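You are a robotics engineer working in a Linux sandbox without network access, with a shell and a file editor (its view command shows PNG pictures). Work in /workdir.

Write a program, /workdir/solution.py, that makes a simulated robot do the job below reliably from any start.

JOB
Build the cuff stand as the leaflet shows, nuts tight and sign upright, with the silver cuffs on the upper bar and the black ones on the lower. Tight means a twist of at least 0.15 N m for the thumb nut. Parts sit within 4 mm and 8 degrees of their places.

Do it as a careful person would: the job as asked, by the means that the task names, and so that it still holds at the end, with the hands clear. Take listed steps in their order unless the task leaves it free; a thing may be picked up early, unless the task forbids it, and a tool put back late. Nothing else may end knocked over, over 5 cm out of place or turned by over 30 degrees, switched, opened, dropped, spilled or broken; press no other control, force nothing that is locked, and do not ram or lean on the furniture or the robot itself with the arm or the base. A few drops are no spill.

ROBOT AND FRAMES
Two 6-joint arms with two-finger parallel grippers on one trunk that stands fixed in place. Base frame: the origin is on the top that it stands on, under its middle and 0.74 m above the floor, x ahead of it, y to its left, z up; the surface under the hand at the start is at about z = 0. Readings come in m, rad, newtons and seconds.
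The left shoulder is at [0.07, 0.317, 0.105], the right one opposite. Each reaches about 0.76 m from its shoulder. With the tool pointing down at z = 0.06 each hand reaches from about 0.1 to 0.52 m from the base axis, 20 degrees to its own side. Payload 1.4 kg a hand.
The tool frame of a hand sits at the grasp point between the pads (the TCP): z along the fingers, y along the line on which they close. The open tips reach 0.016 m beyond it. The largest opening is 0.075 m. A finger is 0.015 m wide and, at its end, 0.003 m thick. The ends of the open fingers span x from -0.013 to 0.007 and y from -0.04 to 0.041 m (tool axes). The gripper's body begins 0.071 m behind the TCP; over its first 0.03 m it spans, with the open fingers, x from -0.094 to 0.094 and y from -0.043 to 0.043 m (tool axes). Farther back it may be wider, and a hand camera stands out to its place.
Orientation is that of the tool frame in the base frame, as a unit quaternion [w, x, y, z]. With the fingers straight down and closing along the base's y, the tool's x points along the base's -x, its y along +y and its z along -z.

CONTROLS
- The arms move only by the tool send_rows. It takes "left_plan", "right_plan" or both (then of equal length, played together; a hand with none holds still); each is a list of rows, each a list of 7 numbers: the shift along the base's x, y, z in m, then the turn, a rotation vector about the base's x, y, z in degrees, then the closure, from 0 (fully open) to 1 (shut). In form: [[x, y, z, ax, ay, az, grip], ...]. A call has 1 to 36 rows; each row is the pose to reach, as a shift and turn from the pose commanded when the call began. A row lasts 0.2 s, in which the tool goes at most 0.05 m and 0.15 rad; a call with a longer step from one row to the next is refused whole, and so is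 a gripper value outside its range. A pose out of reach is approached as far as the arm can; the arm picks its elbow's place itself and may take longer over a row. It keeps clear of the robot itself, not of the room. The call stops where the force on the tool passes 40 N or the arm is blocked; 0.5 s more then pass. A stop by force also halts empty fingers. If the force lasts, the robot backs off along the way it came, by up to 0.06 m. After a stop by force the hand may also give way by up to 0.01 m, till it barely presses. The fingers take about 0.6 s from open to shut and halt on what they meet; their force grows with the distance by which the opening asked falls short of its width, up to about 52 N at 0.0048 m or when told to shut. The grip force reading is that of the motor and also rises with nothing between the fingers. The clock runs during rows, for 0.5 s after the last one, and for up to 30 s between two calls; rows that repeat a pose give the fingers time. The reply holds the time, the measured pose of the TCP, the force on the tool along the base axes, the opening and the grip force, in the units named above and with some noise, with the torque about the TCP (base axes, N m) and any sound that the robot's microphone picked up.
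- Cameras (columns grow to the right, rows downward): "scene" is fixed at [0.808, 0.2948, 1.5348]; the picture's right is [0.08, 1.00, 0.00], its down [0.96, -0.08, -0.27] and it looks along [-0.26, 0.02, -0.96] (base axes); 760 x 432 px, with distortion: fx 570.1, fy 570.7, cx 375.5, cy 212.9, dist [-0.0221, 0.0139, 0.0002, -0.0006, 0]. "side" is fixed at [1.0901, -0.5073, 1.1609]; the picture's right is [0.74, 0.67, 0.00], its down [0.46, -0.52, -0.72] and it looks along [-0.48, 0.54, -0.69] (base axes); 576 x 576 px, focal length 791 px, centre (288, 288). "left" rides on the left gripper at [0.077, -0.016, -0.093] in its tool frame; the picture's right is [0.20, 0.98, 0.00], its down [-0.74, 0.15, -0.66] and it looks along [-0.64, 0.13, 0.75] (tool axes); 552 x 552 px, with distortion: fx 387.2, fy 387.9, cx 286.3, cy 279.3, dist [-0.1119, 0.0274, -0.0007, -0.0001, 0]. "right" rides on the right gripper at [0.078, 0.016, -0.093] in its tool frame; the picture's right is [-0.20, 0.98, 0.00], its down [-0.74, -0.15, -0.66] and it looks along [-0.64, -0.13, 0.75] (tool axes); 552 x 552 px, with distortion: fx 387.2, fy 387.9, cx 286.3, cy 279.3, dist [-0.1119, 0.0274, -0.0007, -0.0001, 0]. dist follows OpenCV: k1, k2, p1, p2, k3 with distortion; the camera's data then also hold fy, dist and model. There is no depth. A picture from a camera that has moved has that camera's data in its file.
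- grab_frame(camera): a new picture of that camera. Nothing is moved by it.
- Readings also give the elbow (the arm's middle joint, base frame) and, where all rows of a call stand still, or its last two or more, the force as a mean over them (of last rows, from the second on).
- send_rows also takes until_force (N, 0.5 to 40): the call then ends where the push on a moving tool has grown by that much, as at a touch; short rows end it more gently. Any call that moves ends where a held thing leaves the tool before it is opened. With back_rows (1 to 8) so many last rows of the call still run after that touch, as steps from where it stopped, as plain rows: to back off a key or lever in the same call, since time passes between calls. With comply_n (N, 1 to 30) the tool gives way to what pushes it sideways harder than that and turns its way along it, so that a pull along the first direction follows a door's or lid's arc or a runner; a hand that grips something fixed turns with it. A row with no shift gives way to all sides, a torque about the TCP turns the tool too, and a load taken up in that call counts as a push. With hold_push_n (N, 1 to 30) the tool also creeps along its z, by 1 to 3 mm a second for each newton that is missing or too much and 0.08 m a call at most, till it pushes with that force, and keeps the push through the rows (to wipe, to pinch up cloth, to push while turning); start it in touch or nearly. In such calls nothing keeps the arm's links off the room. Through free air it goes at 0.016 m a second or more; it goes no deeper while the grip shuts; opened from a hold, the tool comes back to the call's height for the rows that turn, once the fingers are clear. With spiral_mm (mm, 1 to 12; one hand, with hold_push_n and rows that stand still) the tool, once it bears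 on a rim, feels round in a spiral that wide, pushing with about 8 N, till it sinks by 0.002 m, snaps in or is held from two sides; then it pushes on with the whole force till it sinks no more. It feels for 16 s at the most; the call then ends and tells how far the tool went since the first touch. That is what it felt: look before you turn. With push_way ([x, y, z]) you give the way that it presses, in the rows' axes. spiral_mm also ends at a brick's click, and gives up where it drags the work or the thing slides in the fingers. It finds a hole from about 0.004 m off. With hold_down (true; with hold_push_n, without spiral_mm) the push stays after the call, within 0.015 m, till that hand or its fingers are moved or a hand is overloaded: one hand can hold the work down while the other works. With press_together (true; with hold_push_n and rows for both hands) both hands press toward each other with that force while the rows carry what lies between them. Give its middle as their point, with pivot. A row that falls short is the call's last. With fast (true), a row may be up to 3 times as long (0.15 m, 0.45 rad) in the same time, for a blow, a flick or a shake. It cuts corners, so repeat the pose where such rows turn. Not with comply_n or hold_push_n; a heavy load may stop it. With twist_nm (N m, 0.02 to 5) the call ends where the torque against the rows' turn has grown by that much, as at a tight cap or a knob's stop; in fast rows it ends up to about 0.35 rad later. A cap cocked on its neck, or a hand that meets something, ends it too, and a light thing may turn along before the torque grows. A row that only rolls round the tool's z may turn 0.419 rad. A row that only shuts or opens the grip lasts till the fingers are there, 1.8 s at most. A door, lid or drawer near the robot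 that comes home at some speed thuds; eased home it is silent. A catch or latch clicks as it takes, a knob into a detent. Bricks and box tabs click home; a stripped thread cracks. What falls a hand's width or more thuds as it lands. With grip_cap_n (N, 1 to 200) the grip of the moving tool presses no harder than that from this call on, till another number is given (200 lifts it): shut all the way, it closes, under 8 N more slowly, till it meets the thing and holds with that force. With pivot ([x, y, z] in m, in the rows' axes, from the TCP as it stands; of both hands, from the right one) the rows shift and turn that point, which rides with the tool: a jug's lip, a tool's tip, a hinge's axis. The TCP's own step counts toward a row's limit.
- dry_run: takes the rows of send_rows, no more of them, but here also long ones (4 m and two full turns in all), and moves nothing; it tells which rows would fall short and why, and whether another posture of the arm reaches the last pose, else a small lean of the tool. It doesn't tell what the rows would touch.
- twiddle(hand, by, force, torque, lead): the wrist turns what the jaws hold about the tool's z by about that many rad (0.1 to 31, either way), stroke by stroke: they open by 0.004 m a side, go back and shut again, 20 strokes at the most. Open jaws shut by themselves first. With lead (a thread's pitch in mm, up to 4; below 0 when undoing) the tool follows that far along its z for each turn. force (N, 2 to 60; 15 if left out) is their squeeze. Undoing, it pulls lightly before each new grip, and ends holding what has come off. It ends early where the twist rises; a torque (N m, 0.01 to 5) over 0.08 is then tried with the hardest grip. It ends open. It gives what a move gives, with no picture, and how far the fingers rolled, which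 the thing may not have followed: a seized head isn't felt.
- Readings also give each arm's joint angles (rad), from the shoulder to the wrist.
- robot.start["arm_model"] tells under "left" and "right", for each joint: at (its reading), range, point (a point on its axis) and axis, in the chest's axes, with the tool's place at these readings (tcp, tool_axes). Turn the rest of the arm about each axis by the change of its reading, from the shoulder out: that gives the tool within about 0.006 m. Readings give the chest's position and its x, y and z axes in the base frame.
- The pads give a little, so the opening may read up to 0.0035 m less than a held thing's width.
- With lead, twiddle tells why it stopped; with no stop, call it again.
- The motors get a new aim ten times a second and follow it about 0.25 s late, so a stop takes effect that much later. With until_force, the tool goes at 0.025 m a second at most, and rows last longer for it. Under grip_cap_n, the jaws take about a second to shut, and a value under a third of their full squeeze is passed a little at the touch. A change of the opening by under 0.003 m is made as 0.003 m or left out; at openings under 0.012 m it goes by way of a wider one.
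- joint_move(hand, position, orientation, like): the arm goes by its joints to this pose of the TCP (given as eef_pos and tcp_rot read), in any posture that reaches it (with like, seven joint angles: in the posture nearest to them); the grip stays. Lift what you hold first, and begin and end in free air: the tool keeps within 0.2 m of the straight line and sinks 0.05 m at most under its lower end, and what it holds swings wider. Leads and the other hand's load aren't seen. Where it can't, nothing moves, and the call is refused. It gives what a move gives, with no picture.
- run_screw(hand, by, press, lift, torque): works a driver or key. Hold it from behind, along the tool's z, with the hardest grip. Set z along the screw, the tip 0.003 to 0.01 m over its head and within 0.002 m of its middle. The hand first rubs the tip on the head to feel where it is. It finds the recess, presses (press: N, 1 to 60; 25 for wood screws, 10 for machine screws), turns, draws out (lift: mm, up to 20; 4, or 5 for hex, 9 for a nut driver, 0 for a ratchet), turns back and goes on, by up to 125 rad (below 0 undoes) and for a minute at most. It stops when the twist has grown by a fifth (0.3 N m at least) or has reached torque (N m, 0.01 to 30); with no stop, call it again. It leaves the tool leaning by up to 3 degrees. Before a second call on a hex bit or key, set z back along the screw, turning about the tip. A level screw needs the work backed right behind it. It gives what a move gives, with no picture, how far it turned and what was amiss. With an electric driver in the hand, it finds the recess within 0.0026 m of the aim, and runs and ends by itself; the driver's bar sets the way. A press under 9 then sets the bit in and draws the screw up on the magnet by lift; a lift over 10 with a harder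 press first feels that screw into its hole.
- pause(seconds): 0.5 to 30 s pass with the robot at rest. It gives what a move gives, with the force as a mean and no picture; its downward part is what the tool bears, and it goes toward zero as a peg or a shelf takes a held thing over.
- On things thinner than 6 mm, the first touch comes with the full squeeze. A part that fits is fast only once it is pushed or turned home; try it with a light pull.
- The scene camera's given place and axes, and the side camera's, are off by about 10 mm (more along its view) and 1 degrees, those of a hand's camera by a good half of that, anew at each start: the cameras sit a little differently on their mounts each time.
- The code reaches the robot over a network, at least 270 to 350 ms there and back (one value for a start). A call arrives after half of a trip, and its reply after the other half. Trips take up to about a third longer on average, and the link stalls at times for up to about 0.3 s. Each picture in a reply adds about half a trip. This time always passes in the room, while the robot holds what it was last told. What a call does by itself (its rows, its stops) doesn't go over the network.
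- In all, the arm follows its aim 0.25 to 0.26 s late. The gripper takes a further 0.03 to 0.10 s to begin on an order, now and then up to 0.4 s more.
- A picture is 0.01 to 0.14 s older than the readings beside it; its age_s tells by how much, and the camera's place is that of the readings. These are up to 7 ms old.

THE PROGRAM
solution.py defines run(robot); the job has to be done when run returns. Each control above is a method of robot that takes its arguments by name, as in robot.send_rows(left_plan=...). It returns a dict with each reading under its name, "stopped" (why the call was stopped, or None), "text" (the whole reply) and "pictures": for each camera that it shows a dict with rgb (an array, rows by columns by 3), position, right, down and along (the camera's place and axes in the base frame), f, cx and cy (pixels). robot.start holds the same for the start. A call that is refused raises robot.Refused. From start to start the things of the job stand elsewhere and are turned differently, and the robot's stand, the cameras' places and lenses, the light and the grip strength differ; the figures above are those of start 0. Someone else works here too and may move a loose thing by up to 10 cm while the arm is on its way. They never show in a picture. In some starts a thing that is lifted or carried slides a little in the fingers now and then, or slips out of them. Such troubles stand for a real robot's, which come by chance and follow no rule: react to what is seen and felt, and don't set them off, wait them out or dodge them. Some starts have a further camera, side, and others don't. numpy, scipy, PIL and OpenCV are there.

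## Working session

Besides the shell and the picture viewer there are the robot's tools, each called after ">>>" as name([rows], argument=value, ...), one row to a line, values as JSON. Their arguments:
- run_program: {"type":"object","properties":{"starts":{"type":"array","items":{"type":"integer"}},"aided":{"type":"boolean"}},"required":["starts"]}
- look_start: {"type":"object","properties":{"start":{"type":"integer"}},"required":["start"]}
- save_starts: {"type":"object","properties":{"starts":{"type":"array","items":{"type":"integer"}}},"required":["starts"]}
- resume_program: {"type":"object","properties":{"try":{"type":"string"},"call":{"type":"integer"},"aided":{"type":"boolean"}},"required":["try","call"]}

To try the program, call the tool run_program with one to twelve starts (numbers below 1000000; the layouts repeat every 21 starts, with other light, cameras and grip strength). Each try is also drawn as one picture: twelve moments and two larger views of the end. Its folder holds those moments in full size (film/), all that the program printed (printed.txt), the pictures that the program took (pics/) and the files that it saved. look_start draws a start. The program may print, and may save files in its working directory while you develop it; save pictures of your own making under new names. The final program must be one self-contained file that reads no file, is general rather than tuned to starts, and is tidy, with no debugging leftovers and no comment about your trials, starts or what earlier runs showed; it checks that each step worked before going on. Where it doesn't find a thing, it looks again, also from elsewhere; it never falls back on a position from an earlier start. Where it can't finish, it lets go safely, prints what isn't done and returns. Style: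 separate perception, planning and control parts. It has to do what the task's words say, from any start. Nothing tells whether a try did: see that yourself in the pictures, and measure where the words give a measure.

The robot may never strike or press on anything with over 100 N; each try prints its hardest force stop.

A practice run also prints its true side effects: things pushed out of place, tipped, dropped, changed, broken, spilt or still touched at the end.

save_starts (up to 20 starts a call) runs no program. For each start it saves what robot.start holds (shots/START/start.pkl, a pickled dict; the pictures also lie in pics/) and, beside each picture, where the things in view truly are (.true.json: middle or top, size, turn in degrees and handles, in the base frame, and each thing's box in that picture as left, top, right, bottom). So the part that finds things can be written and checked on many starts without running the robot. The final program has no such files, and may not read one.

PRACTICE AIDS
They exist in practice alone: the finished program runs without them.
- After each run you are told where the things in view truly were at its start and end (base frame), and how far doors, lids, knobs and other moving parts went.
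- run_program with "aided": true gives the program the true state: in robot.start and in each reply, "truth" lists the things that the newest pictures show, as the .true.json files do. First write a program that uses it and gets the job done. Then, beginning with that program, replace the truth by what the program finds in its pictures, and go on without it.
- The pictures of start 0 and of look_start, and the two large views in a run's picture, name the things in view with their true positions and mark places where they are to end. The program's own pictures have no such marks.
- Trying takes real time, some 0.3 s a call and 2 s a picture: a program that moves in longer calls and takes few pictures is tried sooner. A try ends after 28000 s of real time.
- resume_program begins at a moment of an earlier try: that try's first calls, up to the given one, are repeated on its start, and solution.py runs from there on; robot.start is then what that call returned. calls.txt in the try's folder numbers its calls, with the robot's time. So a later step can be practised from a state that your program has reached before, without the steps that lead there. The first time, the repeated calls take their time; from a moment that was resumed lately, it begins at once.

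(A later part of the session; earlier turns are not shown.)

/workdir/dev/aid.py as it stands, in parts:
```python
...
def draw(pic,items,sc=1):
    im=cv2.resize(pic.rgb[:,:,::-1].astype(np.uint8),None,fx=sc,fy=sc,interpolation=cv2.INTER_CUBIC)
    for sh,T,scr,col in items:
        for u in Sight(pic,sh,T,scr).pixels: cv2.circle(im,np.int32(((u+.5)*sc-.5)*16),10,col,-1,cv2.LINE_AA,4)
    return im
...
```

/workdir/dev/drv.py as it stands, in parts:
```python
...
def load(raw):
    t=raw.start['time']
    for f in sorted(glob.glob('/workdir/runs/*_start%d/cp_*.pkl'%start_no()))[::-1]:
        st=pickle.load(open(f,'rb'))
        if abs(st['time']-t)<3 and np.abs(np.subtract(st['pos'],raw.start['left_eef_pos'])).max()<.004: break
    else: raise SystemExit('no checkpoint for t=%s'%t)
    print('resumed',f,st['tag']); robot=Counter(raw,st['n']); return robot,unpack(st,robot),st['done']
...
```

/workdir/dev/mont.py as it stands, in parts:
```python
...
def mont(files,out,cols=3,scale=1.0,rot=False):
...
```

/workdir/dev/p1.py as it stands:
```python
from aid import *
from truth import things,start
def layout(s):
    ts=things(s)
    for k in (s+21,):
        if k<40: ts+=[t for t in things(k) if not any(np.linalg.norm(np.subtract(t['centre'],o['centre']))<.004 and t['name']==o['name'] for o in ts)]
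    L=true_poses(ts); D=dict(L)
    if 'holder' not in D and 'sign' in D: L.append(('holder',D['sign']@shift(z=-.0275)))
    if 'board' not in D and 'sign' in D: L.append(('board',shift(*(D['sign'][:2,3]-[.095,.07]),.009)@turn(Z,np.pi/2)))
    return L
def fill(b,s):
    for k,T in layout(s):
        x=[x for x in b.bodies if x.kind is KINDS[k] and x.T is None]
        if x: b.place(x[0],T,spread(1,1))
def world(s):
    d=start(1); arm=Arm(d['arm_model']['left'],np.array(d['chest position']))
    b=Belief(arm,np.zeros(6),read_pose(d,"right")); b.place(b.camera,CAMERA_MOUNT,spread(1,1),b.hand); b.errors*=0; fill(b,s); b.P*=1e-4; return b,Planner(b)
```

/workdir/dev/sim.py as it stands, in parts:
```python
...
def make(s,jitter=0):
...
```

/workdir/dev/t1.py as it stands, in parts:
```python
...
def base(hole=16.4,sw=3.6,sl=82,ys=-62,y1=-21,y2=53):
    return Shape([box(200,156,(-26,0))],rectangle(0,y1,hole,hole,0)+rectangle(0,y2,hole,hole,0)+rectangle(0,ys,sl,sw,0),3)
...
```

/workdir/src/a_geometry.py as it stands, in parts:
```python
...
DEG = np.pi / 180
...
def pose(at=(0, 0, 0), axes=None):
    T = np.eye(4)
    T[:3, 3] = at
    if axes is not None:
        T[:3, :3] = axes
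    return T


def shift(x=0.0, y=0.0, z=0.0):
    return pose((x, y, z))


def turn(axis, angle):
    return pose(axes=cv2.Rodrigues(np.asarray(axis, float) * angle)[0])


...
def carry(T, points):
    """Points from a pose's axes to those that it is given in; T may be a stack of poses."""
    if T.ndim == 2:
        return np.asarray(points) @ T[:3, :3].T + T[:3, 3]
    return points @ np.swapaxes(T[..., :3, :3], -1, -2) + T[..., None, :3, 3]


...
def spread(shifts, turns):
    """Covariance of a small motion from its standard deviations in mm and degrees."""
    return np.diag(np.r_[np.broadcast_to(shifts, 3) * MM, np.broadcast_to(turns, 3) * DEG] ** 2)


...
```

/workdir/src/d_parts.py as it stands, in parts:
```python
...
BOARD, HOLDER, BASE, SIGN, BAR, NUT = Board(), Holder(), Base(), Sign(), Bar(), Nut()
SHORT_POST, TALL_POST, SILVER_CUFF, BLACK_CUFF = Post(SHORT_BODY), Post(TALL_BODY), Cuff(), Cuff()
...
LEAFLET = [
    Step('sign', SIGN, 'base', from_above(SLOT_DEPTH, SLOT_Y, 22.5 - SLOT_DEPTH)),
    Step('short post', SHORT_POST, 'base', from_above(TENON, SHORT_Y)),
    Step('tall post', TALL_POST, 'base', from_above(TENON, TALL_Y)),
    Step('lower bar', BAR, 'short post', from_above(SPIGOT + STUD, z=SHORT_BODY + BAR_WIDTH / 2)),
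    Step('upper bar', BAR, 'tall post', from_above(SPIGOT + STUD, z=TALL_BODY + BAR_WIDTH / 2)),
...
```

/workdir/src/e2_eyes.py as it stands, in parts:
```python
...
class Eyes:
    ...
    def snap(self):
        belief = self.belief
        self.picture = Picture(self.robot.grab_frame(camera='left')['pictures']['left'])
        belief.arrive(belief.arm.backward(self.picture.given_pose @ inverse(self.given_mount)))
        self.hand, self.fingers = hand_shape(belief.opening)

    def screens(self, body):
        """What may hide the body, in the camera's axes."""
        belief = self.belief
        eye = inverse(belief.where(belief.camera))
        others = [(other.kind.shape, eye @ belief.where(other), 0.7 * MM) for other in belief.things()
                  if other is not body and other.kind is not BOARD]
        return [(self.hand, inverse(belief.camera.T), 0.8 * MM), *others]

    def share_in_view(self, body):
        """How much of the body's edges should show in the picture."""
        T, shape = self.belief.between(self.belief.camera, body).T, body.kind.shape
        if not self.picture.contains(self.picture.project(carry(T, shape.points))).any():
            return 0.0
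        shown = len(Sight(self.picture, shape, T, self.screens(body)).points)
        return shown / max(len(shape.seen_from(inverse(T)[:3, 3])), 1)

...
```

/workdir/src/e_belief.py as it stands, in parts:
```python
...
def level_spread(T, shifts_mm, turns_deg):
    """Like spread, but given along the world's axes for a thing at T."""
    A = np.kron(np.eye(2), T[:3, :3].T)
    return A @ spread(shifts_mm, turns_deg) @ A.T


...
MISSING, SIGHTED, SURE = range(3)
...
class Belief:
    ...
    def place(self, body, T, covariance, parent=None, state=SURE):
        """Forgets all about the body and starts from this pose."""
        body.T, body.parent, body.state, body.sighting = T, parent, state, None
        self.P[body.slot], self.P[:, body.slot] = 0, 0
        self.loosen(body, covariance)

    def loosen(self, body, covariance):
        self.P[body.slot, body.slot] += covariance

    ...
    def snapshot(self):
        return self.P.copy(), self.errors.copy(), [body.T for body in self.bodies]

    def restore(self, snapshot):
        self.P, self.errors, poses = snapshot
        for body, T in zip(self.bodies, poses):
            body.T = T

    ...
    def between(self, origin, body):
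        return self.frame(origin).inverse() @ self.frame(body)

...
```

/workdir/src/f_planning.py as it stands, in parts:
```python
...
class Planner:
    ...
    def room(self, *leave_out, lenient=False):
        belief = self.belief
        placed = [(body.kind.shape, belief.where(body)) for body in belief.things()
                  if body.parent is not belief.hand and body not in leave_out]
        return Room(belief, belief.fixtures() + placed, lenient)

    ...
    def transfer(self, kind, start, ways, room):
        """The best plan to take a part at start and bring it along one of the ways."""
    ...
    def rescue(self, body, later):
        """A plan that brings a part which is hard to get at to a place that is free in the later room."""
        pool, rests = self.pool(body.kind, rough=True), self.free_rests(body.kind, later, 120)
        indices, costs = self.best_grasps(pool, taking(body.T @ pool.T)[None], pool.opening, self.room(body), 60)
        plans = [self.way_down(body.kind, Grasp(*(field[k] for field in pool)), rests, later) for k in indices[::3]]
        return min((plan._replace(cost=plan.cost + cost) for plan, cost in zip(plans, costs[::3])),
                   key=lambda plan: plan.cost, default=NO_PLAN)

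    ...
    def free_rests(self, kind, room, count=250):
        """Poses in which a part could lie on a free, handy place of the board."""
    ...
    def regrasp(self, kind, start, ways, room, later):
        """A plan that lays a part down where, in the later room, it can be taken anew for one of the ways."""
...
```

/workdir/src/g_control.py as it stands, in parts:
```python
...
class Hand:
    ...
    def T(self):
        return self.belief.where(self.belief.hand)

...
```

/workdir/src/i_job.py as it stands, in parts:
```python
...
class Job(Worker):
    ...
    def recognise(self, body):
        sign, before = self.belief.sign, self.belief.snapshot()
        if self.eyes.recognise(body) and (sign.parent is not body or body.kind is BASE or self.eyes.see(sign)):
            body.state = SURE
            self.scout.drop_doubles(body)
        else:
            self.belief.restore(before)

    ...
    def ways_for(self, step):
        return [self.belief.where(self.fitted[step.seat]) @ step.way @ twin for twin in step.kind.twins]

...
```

View /workdir/dev/m.png

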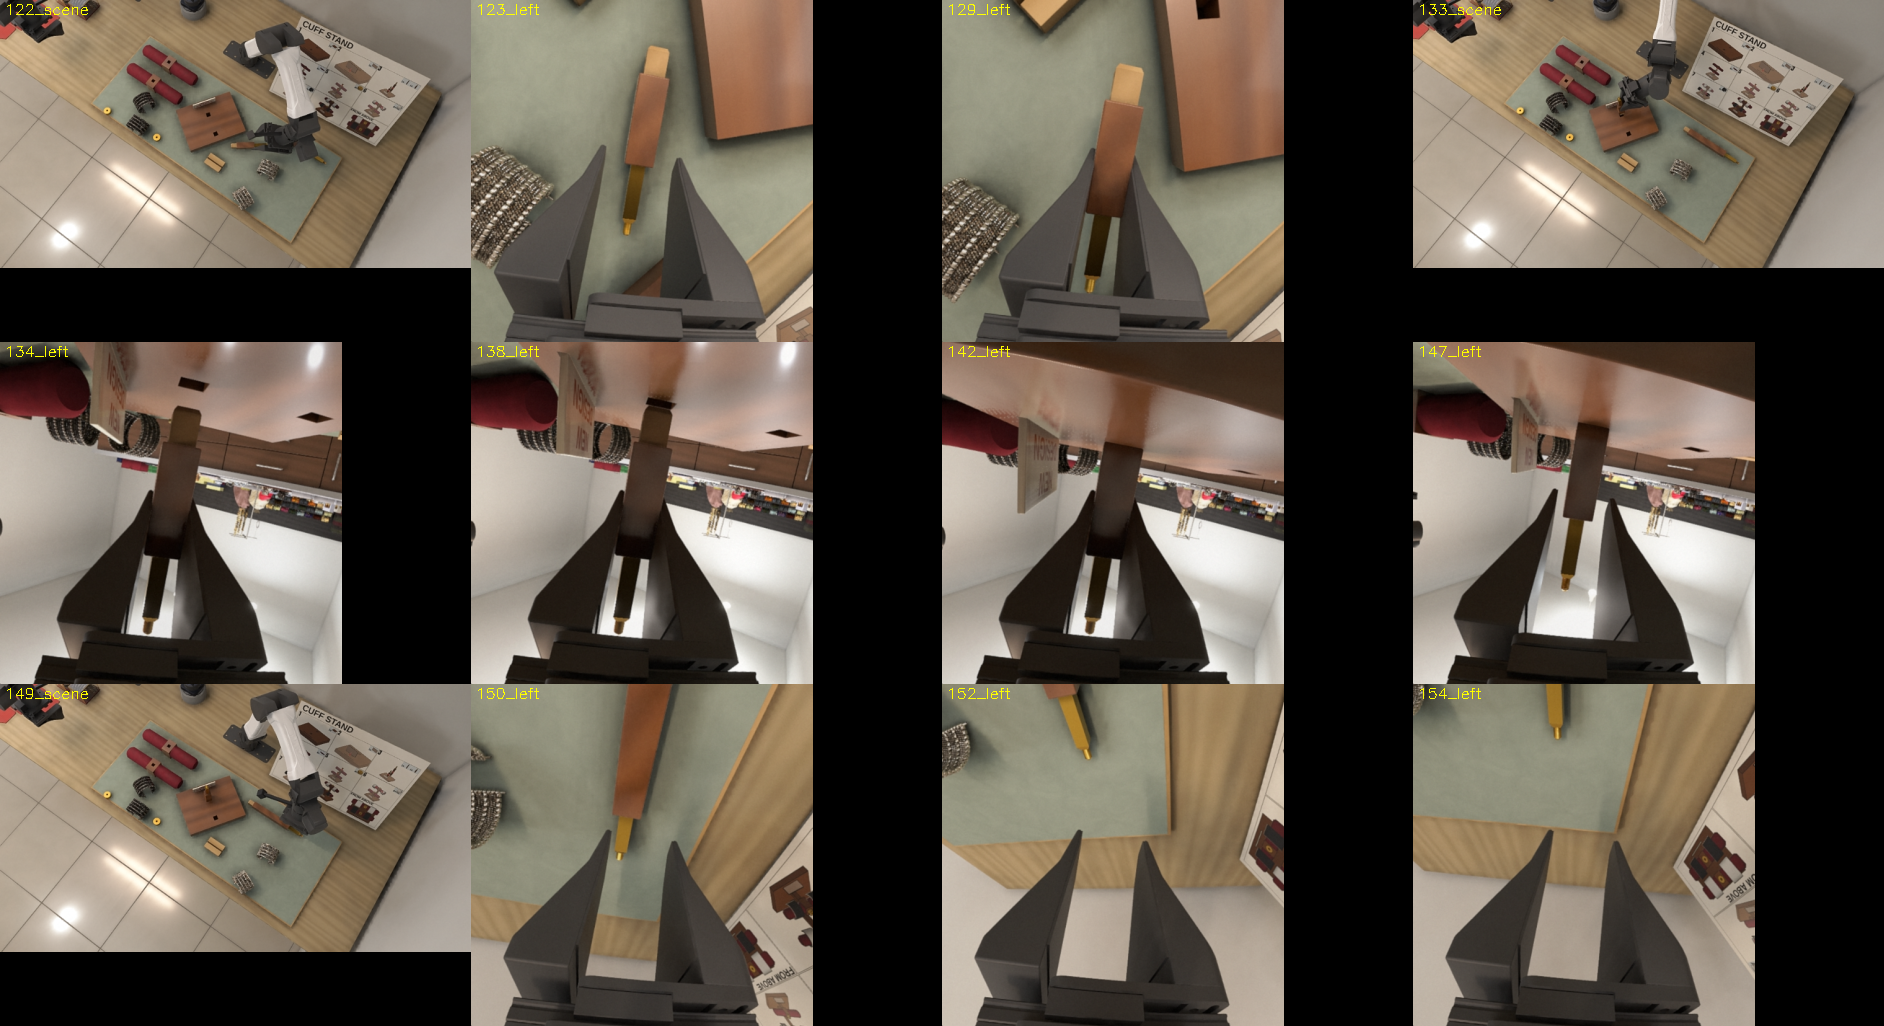

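```bash
cd /workdir/dev; sed -n 476,565p ../src/f_planning.py; sed -n 1,119p ../src/e3_finding.py; cat > t50.py <<'EOF'
from aid import *
from p1 import *
from mont import mont
np.set_printoptions(suppress=True,precision=1)
def data(run,n):
    f='/workdir/runs/%s/pics/%03d_left'%(run,n); j=json.load(open(f+'.json')); j['rgb']=cv2.imread(f+'.png')[:,:,::-1]; return j
class R:
    start=start(1)
    def grab_frame(s,camera): return {'pictures':{'left':data(s.run,s.n)}}
if __name__=='__main__':
  ims=[]
  for dx,dy in ((0,0),(.008,0),(-.008,0),(0,-.01)):
    b,_=world(16); r=R(); r.run='052_start226'; E=Eyes(r,b); b.opening=.04
    post=[x for x in b.stock if x.kind is TALL_POST][0]; post.T=shift(dx,dy)@post.T
    for x in b.stock:
        if x.kind in (SHORT_POST,BASE,SILVER_CUFF): x.T=None
    b.loosen(post,level_spread(post.T,(12,12,0),(0,0,5))); post.fallen=True
    for n in (152,154):
        r.n=n; E.snap(); snap=b.snapshot(); s=E.recognise(post); print('==>',n,s,post.T[:3,3]*1000,E.share_in_view(post))
        ims.append(draw(E.picture,[(post.kind.shape,b.between(b.camera,post).T,E.screens(post),(0,255,0) if s else (0,0,255))],.7)); b.restore(snap)
  mont(ims,'/workdir/dev/m.png',4)
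EOF
python3 t50.py | cut -c1-200
```

```text
                    best = Plan(cost, Grasp(hook, 0, 0, 0), way) if cost < best.cost else best
        if not best.grasp:
            raise Trouble('there is no way to move the base')
        return best

    def nut_stroke(self, nut):
        """The widest clockwise swing of the tool about a nut's centre, and where to come in and out."""
        post, best = nut.parent, []
        bar = self.belief.where(post) @ shift(z=(post.kind.body + BAR_WIDTH / 2) * MM)
        room = self.room(nut).plus([(BAR.shape, bar @ turn(Z, angle * DEG)) for angle in (-9, 5)])
        heights = post.kind.body + BAR_WIDTH + NUT_HEIGHT / 2 + np.array([1, THREAD])
        centres = shifts(*(carry(self.belief.where(post), heights[:, None] * Z * MM) / MM).T)
        swing = turns(Z, np.arange(2 * np.pi, -2 * np.pi, -STROKE_STEP))
        for tilt in (0, 15, 25, 32, 38, 44):
            tools = swing @ shift(z=0.0047) @ turn(Y, (180 - tilt) * DEG) @ shift(x=0.0003, z=-0.01)
            moves = centres @ tools[:, None]
            good = room.joint_strain(moves) < 1
            good[good] = room.space_strain(moves[good], np.full(good.sum(), 0.036)) < 2.5
            ends = np.flatnonzero(np.diff(np.r_[0, good, 0])).reshape(-1, 2)
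            for first, last in ends:
                if min(last - first, 24) > len(best) + 2:
                    spare = max(last - first - 24, 0) // 2
                    best = tools[first + spare:last - spare]
        if len(best) < 5:
            raise Trouble('no room to turn the nut')
        return best, room.joint_strain(centres @ best[:, None] @ shift(z=-0.03)).argmin()

    def viewpoint(self, point, near, distance, target=None, held=None, along=0.25 * Z, count=900):
        """A posture close to near in which the hand camera sees the point past the fingertips.

        The view keeps to the line along, the more so the longer that vector is."""
        random, room = self.random, self.room()
        tools = (turns(Z, random.uniform(-np.pi, np.pi, count)) @ turns(Y, random.uniform(-70, 15, count) * DEG)
                 @ turn(Y, np.pi))
        rays = unit(np.c_[random.uniform(-0.1, 0.15, count), random.uniform(-0.42, -0.22, count), np.ones(count)])
        ranges = distance * random.uniform(0.9, 1.5, count)
        seen = carry(self.belief.camera.T, rays * ranges[:, None])
        tools[:, :3, 3] = point - np.einsum('nij,nj->ni', tools[:, :3, :3], seen)
        postures, eyes = room.postures(tools), (tools @ self.belief.camera.T)[:, :3, 3]
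        floors = (room.joint_strain(tools[:, None]) + 2 * ranges / distance - 8 * np.abs(unit(eyes - point) @ along)
                  + 5 * np.linalg.norm((np.nan_to_num(postures) - near) * JOINT_REACH, axis=1))
        others, margin = self.room(target), self.margin()

        def extra(k):
            fingers, rest, height = room.clearances(postures[k], np.full(len(k), self.belief.opening), held)
            clear = (np.minimum(fingers, rest) > margin) & (height > OVER_THINGS + margin / 2)
            return np.where(clear, 3.0 * others.hides(point, eyes[k]), np.inf)

        costs = cheapest(floors, extra, 1)
        if not np.isfinite(costs).any():
            raise Trouble('there is no place to look from')
        return postures[costs.argmin()]

    def beside(self, T, body, seat):
        """A free pose to the side of T, from which the camera sees the seat that the held body hides at T; else T."""
        belief, room, across, best = self.belief, self.room(), unit(T[:3, 1] * [1, 1, 0]), (0.0, T)
        points = seat.kind.shape.points[::5]
        points = carry(belief.where(seat), points[points[:, 2] > (seat.kind.body - 15) * MM])
        eye = (inverse(body.T) @ CAMERA_MOUNT)[:3, 3]
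        for aside, lift in itertools.product((0.045, -0.045, 0.06, -0.06, 0.075, -0.075), (0, 0.012)):
            line = shifts(*np.outer(aside * across + lift * Z, np.linspace(1, 0, 6)) / MM) @ T
            if np.isfinite(room.joint_strain(line[None])[0]):
                gaps = np.minimum(*room.clearances(room.postures(line), np.full(6, belief.opening), body.balls)[:2])
                hidden = body.kind.shape.blocks(carry(inverse(line[0] @ body.T), points), eye, 0)
                rays = carry(inverse(line[0] @ CAMERA_MOUNT), points)
                shown = ~hidden & (np.abs(rays[:, :2]).max(1) < 0.68 * rays[:, 2])
                merit = min(gaps[0], 0.02) / 0.02 + 2 * min(shown.mean(), 0.8) - abs(aside)
                if gaps.min() > 0.003 and gaps[0] > 0.005 and merit > best[0]:
                    best = merit, line[0]
        return best[1]

    def route(self, start, goal, opening, held=None):
        """Postures that lead from start to goal: high up and well clear of everything, where there is room."""
        room, wide = self.room(), self.margin()
        router = Router(room, start, goal, opening, held, wide, OVER_THINGS)
        corners = router.search(self.random, 100)
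        if corners is None:
            out, into = (router.escape(self.random, end) for end in (start, goal))
            for margin, height, tries in ((wide, OVER_THINGS, 100), (0.7 * wide, 0, 200), (0.4 * wide, 0, 400)):
                corners = Router(room, out[-1], into[-1], opening, held, margin, height).search(self.random, tries)
                if corners is not None:
                    break
            else:
                raise Trouble('there is no free way for the arm')
            narrow = Router(room, start, goal, opening, held, 0.75 * wide, height)
            corners = narrow.shortened([*out, *corners[:-1], *into[::-1]])
        return corners if held is None else router.eased(corners, self.random)
from e2_eyes import *  # dev


# ----------------------------------------------------------------------------------------------
# Perception: finding things anywhere on the table by their colours, in a picture from above
# ----------------------------------------------------------------------------------------------

# How a kind looks from above as it lies. Patches are (material, weight, x range, y range, height), in mm; the
# look repeats after period degrees, tells the turn to within doubt degrees, and a clear score is not chance.
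Look = namedtuple('Look', 'period doubt clear patches')


def post_look(body):
    half = body / 2
    return Look(360, 4, 0.66, [('dark wood', 1, (-half, half), (-9, 9), 18),
                               ('brass', 0.5, (half + 2, half + SPIGOT + 4), (-4, 4), 18)])


LOOKS = {
    BASE: Look(180, 2.5, 0.66, [('dark wood', 1, (-99, 99), (-77, 77), 26)]),
    BAR: Look(180, 3, 0.66, [('velvet', 1, (-112, -19), (-22, 22), 30), ('velvet', 1, (19, 112), (-22, 22), 30),
                             ('dark wood', 0.3, (-15, 15), (-22, 22), 30)]),
    TALL_POST: post_look(TALL_BODY),
    SHORT_POST: post_look(SHORT_BODY),
    BLACK_CUFF: Look(180, 12, 0.5, [('black', 1, (-22, 22), (-31, 31), 40)]),
    SILVER_CUFF: Look(180, 12, 0.45, [('silver', 1, (-22, 22), (-31, 31), 40)]),
    HOLDER: Look(180, 6, 0.15, [('oak', 1, (-29, 29), (-19, 19), 12), ('cream', 0.25, (-38, 38), (-2, 2), 20),
                                ('cream', 0.25, (-38, 38), (-2, 2), 47)]),
    NUT: Look(1, 0.1, 0.5, [('brass', 1, (-10, 10), (-10, 10), 12)]),
}
Find = namedtuple('Find', 'score T')


class Overview:
    """A picture, laid out as a map of the table that tells of each spot what it seems made of."""
    CELL, CORNER, CELLS = 0.0025, np.array([0.0, -0.3]), (310, 530)

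    def __init__(self, picture, camera):
        self.camera = camera
        self.picture = picture.shrunk(min(1.0, camera[2, 3] / picture.focal[0] / 0.002), picture.rgb)
        self.tones = tones_of(cv2.GaussianBlur(self.picture.rgb, (0, 0), 1.0))
        self.open = np.ones(self.tones.shape[:2], np.float32)
        self.spots = self.CORNER + self.CELL * np.moveaxis(np.indices(self.CELLS), 0, 2)
        self.shares = {}

    def pixels(self, points):
        return self.picture.project(carry(inverse(self.camera), points))

    def plan(self, image, z):
        """An image of the picture's size as a map of the level z, with zeros out of view."""
        pixels = self.pixels(np.dstack([self.spots, np.full(self.CELLS, z)]))
        return np.float32(sample(image, pixels) * self.picture.contains(pixels, 0))

    def stencil(self, xs, ys, yaw, radius, grow=0):
        """How much of each cell about the origin a turned rectangle (mm) covers."""
        cell = self.CELL / MM
        u, v = np.indices((2 * int(radius / cell) + 1,) * 2) - int(radius / cell)
        x, y = cell * (u * np.cos(yaw) + v * np.sin(yaw)), cell * (v * np.cos(yaw) - u * np.sin(yaw))
        inside = np.min([x - xs[0], xs[1] - x, y - ys[0], ys[1] - y], axis=0) + grow
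        return np.float32(np.clip(inside / cell + 0.5, 0, 1))

    def peak(self, scores, yaws):
        k, i, j = np.unravel_index(scores.argmax(), scores.shape)
        return Find(scores[k, i, j], shift(*self.spots[i, j]) @ turn(Z, yaws[k]))

    def find_board(self):
        """The rectangle that is greenest against its surroundings."""
        seen, redness = self.plan(self.open, BOARD_TOP), self.plan(self.tones[..., 1], BOARD_TOP)
        least = np.percentile(redness[seen > 0.5], 8)
        green = np.float32(np.clip(1 - (redness - least) / 0.07, -1, 1) * seen)
        yaws, scores = np.arange(75, 105.1) * DEG, []
        for yaw, scale in itertools.product(yaws, (0.975, 1, 1.025, 1.05)):
            ends = np.array([-scale, scale])
            inner, outer = (self.stencil(414 * ends, 164 * ends, yaw, 510, grow) for grow in (0, 25))
            rim = outer - inner
            scores.append(cv2.filter2D(green, -1, inner / inner.sum() - rim / rim.sum(), borderType=cv2.BORDER_CONSTANT))
        best = self.peak(np.array(scores) / 2, yaws.repeat(4))
        return best._replace(T=shift(z=BOARD_TOP) @ best.T)

    def hide(self, outlines, margin=0.0):
        """Leaves out of account what lies within each set of points."""
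        for points in outlines:
            ahead = carry(inverse(self.camera), points)
            if (ahead[:, 2] > 0.02).all():
                hull = cv2.convexHull(np.int32(np.round(self.picture.project(ahead))))
                cv2.fillConvexPoly(self.open, hull, 0)
                cv2.polylines(self.open, [hull], True, 0, 1 + round(2 * margin * self.picture.focal[0] / ahead[:, 2].mean()))

    def sort_colours(self, board):
        """Tells the materials apart by their colours against the board's; False if too little of it shows."""
        spots = self.pixels(carry(board, BOARD.spots))
        spots = spots[self.picture.contains(spots) & (sample(self.open, spots) > 0.5)]
        if len(spots) < 60:
            return False
        tones = sample(self.tones, spots)
        tones = self.tones - np.median(tones[tones[:, 1] < np.percentile(tones[:, 1], 15) + 0.05], axis=0)
        grey = np.log(self.picture.rgb.mean(2) + 8)
        grain = np.sqrt(cv2.GaussianBlur((grey - cv2.GaussianBlur(grey, (0, 0), 1.3)) ** 2, (0, 0), 1.5))
        likely = {name: (1 + unlikeness(tones, name) / 6) ** -4.5 for name in MATERIALS}
        total = sum(likely.values()) - likely['cream'] + 0.01
        self.shares = {name: np.float32(likely[name] / total) for name in likely}
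        self.shares['cream'] = self.shares['silver'] + self.shares['glare']
        self.shares['brass'] += self.shares['glare']
        for name in ('black', 'silver'):
            self.shares[name] *= np.clip(grain / 0.06 - 0.7, 0, 1)
        return True

    def scores(self, kind, yaws, level=BOARD_TOP):
        """For each turn and spot, how well the kind's patches are filled, less what spills round them."""
        patches = LOOKS[kind].patches
        radius = max(np.hypot(np.abs(xs).max(), np.abs(ys).max()) for _, _, xs, ys, _ in patches) + 14
        on_base = level > BOARD_TOP + BASE_HEIGHT / 2
        weight = sum(share for material, share, *_ in patches if not (on_base and material == 'dark wood'))
        scores = np.zeros((len(yaws), *self.CELLS), np.float32)
        for (material, height), alike in itertools.groupby(patches, lambda patch: (patch[0], patch[4])):
            plan, alike = self.plan(self.shares[material] * self.open, level + height * MM), list(alike)
            for k, yaw in enumerate(yaws):
                inner, near, far = ([self.stencil(*patch[2:4], yaw, radius, grow) for patch in alike] for grow in (0, 3, 12))
                rim = np.max(far, axis=0) - np.max(near, axis=0)
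      see (stance [0. 0. 0.]) None share 0.32 n 234 off [ 16.   -2.6 -24.4 -15.    8.1  -2.5] 
      see (stance [180.   0.   0.]) None share 0.23 n 153 off [-44.1   2.2  -8.  -17.6   6.3  -0.6] 
      see (tight) None share 0.87 n 174 off [ 15.5  -6.4 -83.8   0.1   1.3  -0.3] 
      see tall post False share 0.41 n 244 off [ 14.1  -1.2  -6.  -20.7   8.1  -7.3] sd [12.5  4.4 13.1  0.4  5.   0.4]
==> 152 False [252. 535.  19.] 0.5795677799607073
      see (stance [0. 0. 0.]) None share 0.39 n 165 off [ 10.    0.  -17.8 -16.3   4.7  -1.7] 
      see (stance [180.   0.   0.]) None share 0.25 n 473 off [-47.4  16.  -29.  -12.1   2.2   2.5] 
      see tall post True share 0.69 n 117 off [ 15.4  -4.2 -80.5  -0.3   0.7  -0.1] sd [12.5  4.4 13.2  0.4  5.   0.4]
==> 154 True [266.5 469.6  19. ] 0.23210831721470018
      see (stance [0. 0. 0.]) None share 0.35 n 238 off [  5.7  -0.4 -18.3 -16.8   7.3  -4.8] 
      see (stance [180.   0.   0.]) None share 0.24 n 208 off [-65.1   1.9   1.6 -20.5  11.7   2.7] 
      see (tight) None share 0.87 n 174 off [  7.6  -6.4 -83.8   0.1   1.3  -0.3] 
      see tall post False share 0.40 n 250 off [  6.5   0.9  -4.7 -20.3   8.7  -4.3] sd [12.5  4.4 13.1  0.4  5.   0.4]
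==> 152 False [260. 535.  19.] 0.5846456692913385
      see (stance [0. 0. 0.]) None share 0.51 n 173 off [  4.8   4.5 -14.1 -13.3   3.7   2.9] 
      see (stance [180.   0.   0.]) None share 0.04 n 437 off [34.1 -0.1  4.3 -0.5 -4.3  0.4] 
      see (tight) None share 0.27 n 325 off [-39.4  -6.6  44.3   0.4  -2.2   0.1] 
      see tall post False share 0.53 n 180 off [  4.4   2.6 -11.4 -15.2   4.1   3. ] sd [12.5  4.4 13.2  0.4  5.   0.4]
==> 154 False [260. 535.  19.] 0.51434034416826
      see (stance [0. 0. 0.]) None share 0.36 n 238 off [ 20.7  -2.6 -18.8 -17.2   7.4  -5.7] 
      see (stance [180.   0.   0.]) None share 0.27 n 169 off [-22.5   4.  -10.9 -18.1   1.8   0.1] 
      see (tight) None share 0.87 n 174 off [ 23.5  -6.5 -83.8   0.1   1.3  -0.3] 
      see tall post False share 0.41 n 255 off [ 21.4  -2.6  -7.4 -19.3   7.6  -7.9] sd [12.5  4.4 13.1  0.4  5.   0.4]
==> 152 False [244. 535.  19.] 0.5717092337917485
      see (stance [0. 0. 0.]) None share 0.32 n 212 off [ 19.9   0.9  -3.1 -10.3   2.9  -5.3] 
      see (stance [180.   0.   0.]) None share 0.23 n 387 off [-44.7   2.8  -8.6 -20.3   4.6   1.4] 
      see (tight) None share 0.67 n 117 off [ 23.3  -4.2 -80.5  -0.3   0.7  -0.1] 
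      see tall post False share 0.46 n 192 off [ 19.8  -2.   -0.9 -21.9   4.4  -5.2] sd [12.5  4.4 13.2  0.4  5.   0.4]
==> 154 False [244. 535.  19.] 0.5299334811529933
      see (stance [0. 0. 0.]) None share 0.32 n 224 off [ 12.4  -0.6 -20.8 -12.3   6.7   2.5] 
      see (stance [180.   0.   0.]) None share 0.19 n 290 off [-17.3   3.9  -8.5 -18.8  -2.4  -0.9] 
      see tall post True share 0.87 n 174 off [ 15.6  -6.3 -73.7   0.1   1.3  -0.3] sd [12.5  4.4 13.1  0.4  5.   0.4]
==> 152 True [268.3 463.8  19. ] 0.3378640776699029
      see (stance [0. 0. 0.]) None share 0.42 n 160 off [ 12.6   2.9 -13.  -13.9   3.7   2.4] 
      see (stance [180.   0.   0.]) None share 0.29 n 506 off [-36.   21.2 -26.6 -14.5  -0.6   0.1] 
      see tall post True share 0.68 n 117 off [ 15.4  -4.2 -70.6  -0.2   0.7  -0.1] sd [12.5  4.4 13.2  0.4  5.   0.4]
==> 154 True [266.4 467.8  19. ] 0.22823984526112184
```

View /workdir/dev/m.png

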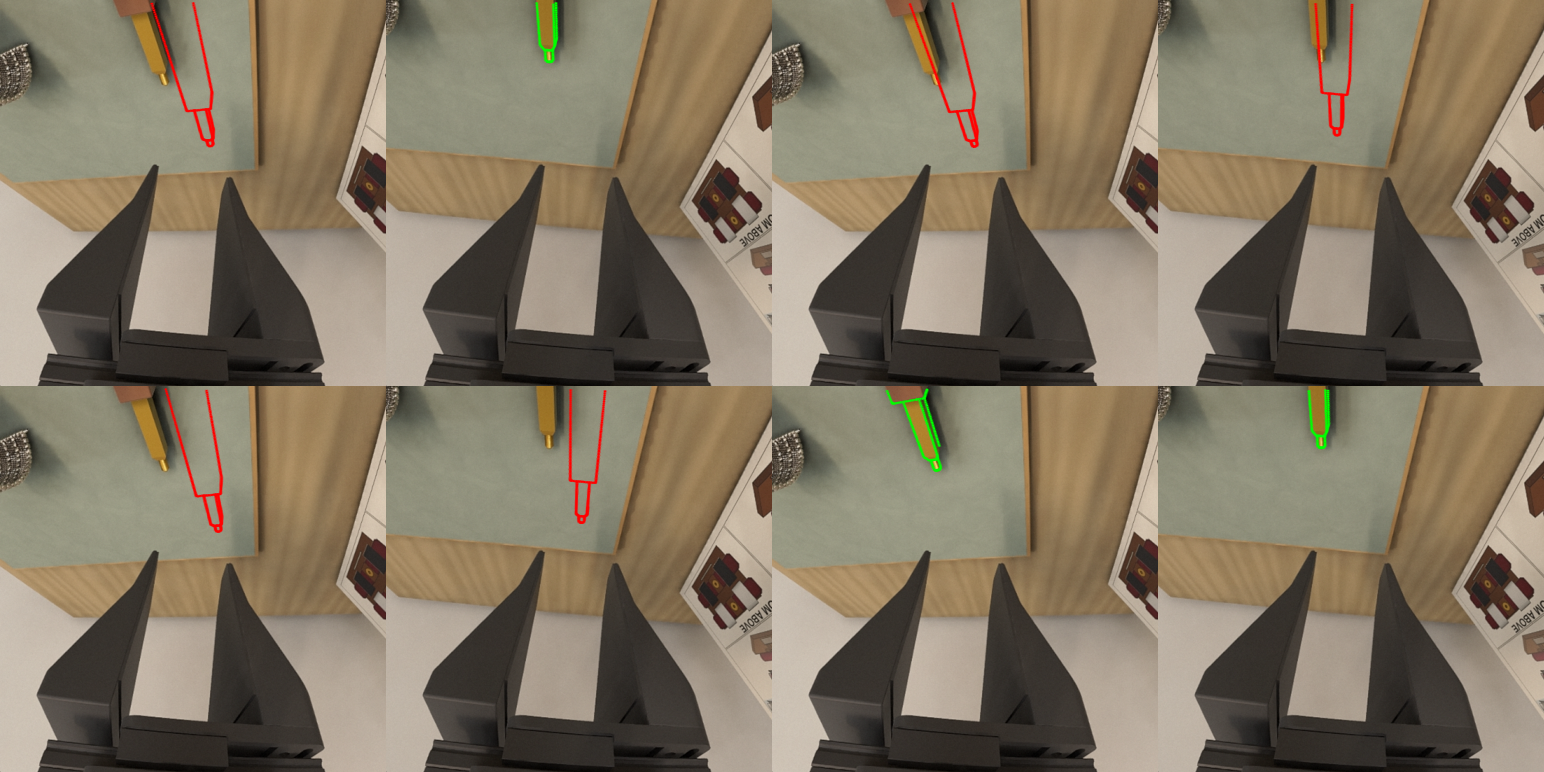

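```bash
cd /workdir/dev; cat > t51.py <<'EOF'
from sim import *
def state(s=16):
    job=make(s); b=job.belief
    for x in b.stock: x.state=SURE
    b.base.T=shift(.35,.328,.035)@turn(Z,-35*DEG)
    by=lambda k:[x for x in b.stock if x.kind is k]
    b.place(b.sign,LEAFLET[0].way[-1],spread(1,1),b.base); job.fitted['sign']=b.sign
    sp=by(SHORT_POST)[0]; b.place(sp,LEAFLET[1].way[-1],spread(1,1),b.base); job.fitted['short post']=sp
    c=max(by(SILVER_CUFF),key=lambda x:x.T[1,3]); c.T=shift(.385,.583,.009)@turn(Z,7*DEG)@SILVER_CUFF.rest
    return job,b,by(TALL_POST)[0]
job,b,tp=state(); P=job.planner; step=LEAFLET[2]; T0=tp.T.copy(); print(T0[:3,3],b.board.T[:3,3])
for name,T in (('old',T0),('true',shift(.012,-.095)@T0),('true-10',shift(.012,-.105)@T0),('true-20',shift(.012,-.115)@T0),('ghost tilt',T0@shift(.004,.003,-.011)@pose(np.zeros(3),Rotation.from_rotvec(np.array([-15,4,3])*DEG).as_matrix())),('low',shift(.012,-.095,-.01)@T0),('flip',T0@TALL_POST.tumbles[0])):
    tp.T=T; t0=time.time(); ways=job.ways_for(step); room=P.room(tp)
    print(name,'%.1f'%P.transfer(step.kind,T,ways,room).cost,'%.1f'%P.regrasp(step.kind,T,ways,room,room).cost,'%.1f'%P.rescue(tp,room).cost,len(P.free_rests(step.kind,room)),'%.1fs'%(time.time()-t0),'lowest %.3f'%carry(T,tp.kind.shape.corners)[:,2].min())
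EOF
python3 t51.py
```

```text
[0.25 0.54 0.02] [0.36 0.35 0.01]
old inf 4.0 1.4 132 4.7s lowest 0.009
true 4.5 3.0 1.3 129 2.1s lowest 0.009
true-10 3.8 3.0 1.1 139 1.9s lowest 0.009
true-20 3.3 3.0 1.0 160 2.0s lowest 0.009
ghost tilt inf inf inf 151 0.6s lowest -0.039
low inf inf inf 147 0.9s lowest -0.001
flip inf inf inf 155 0.6s lowest 0.009
```

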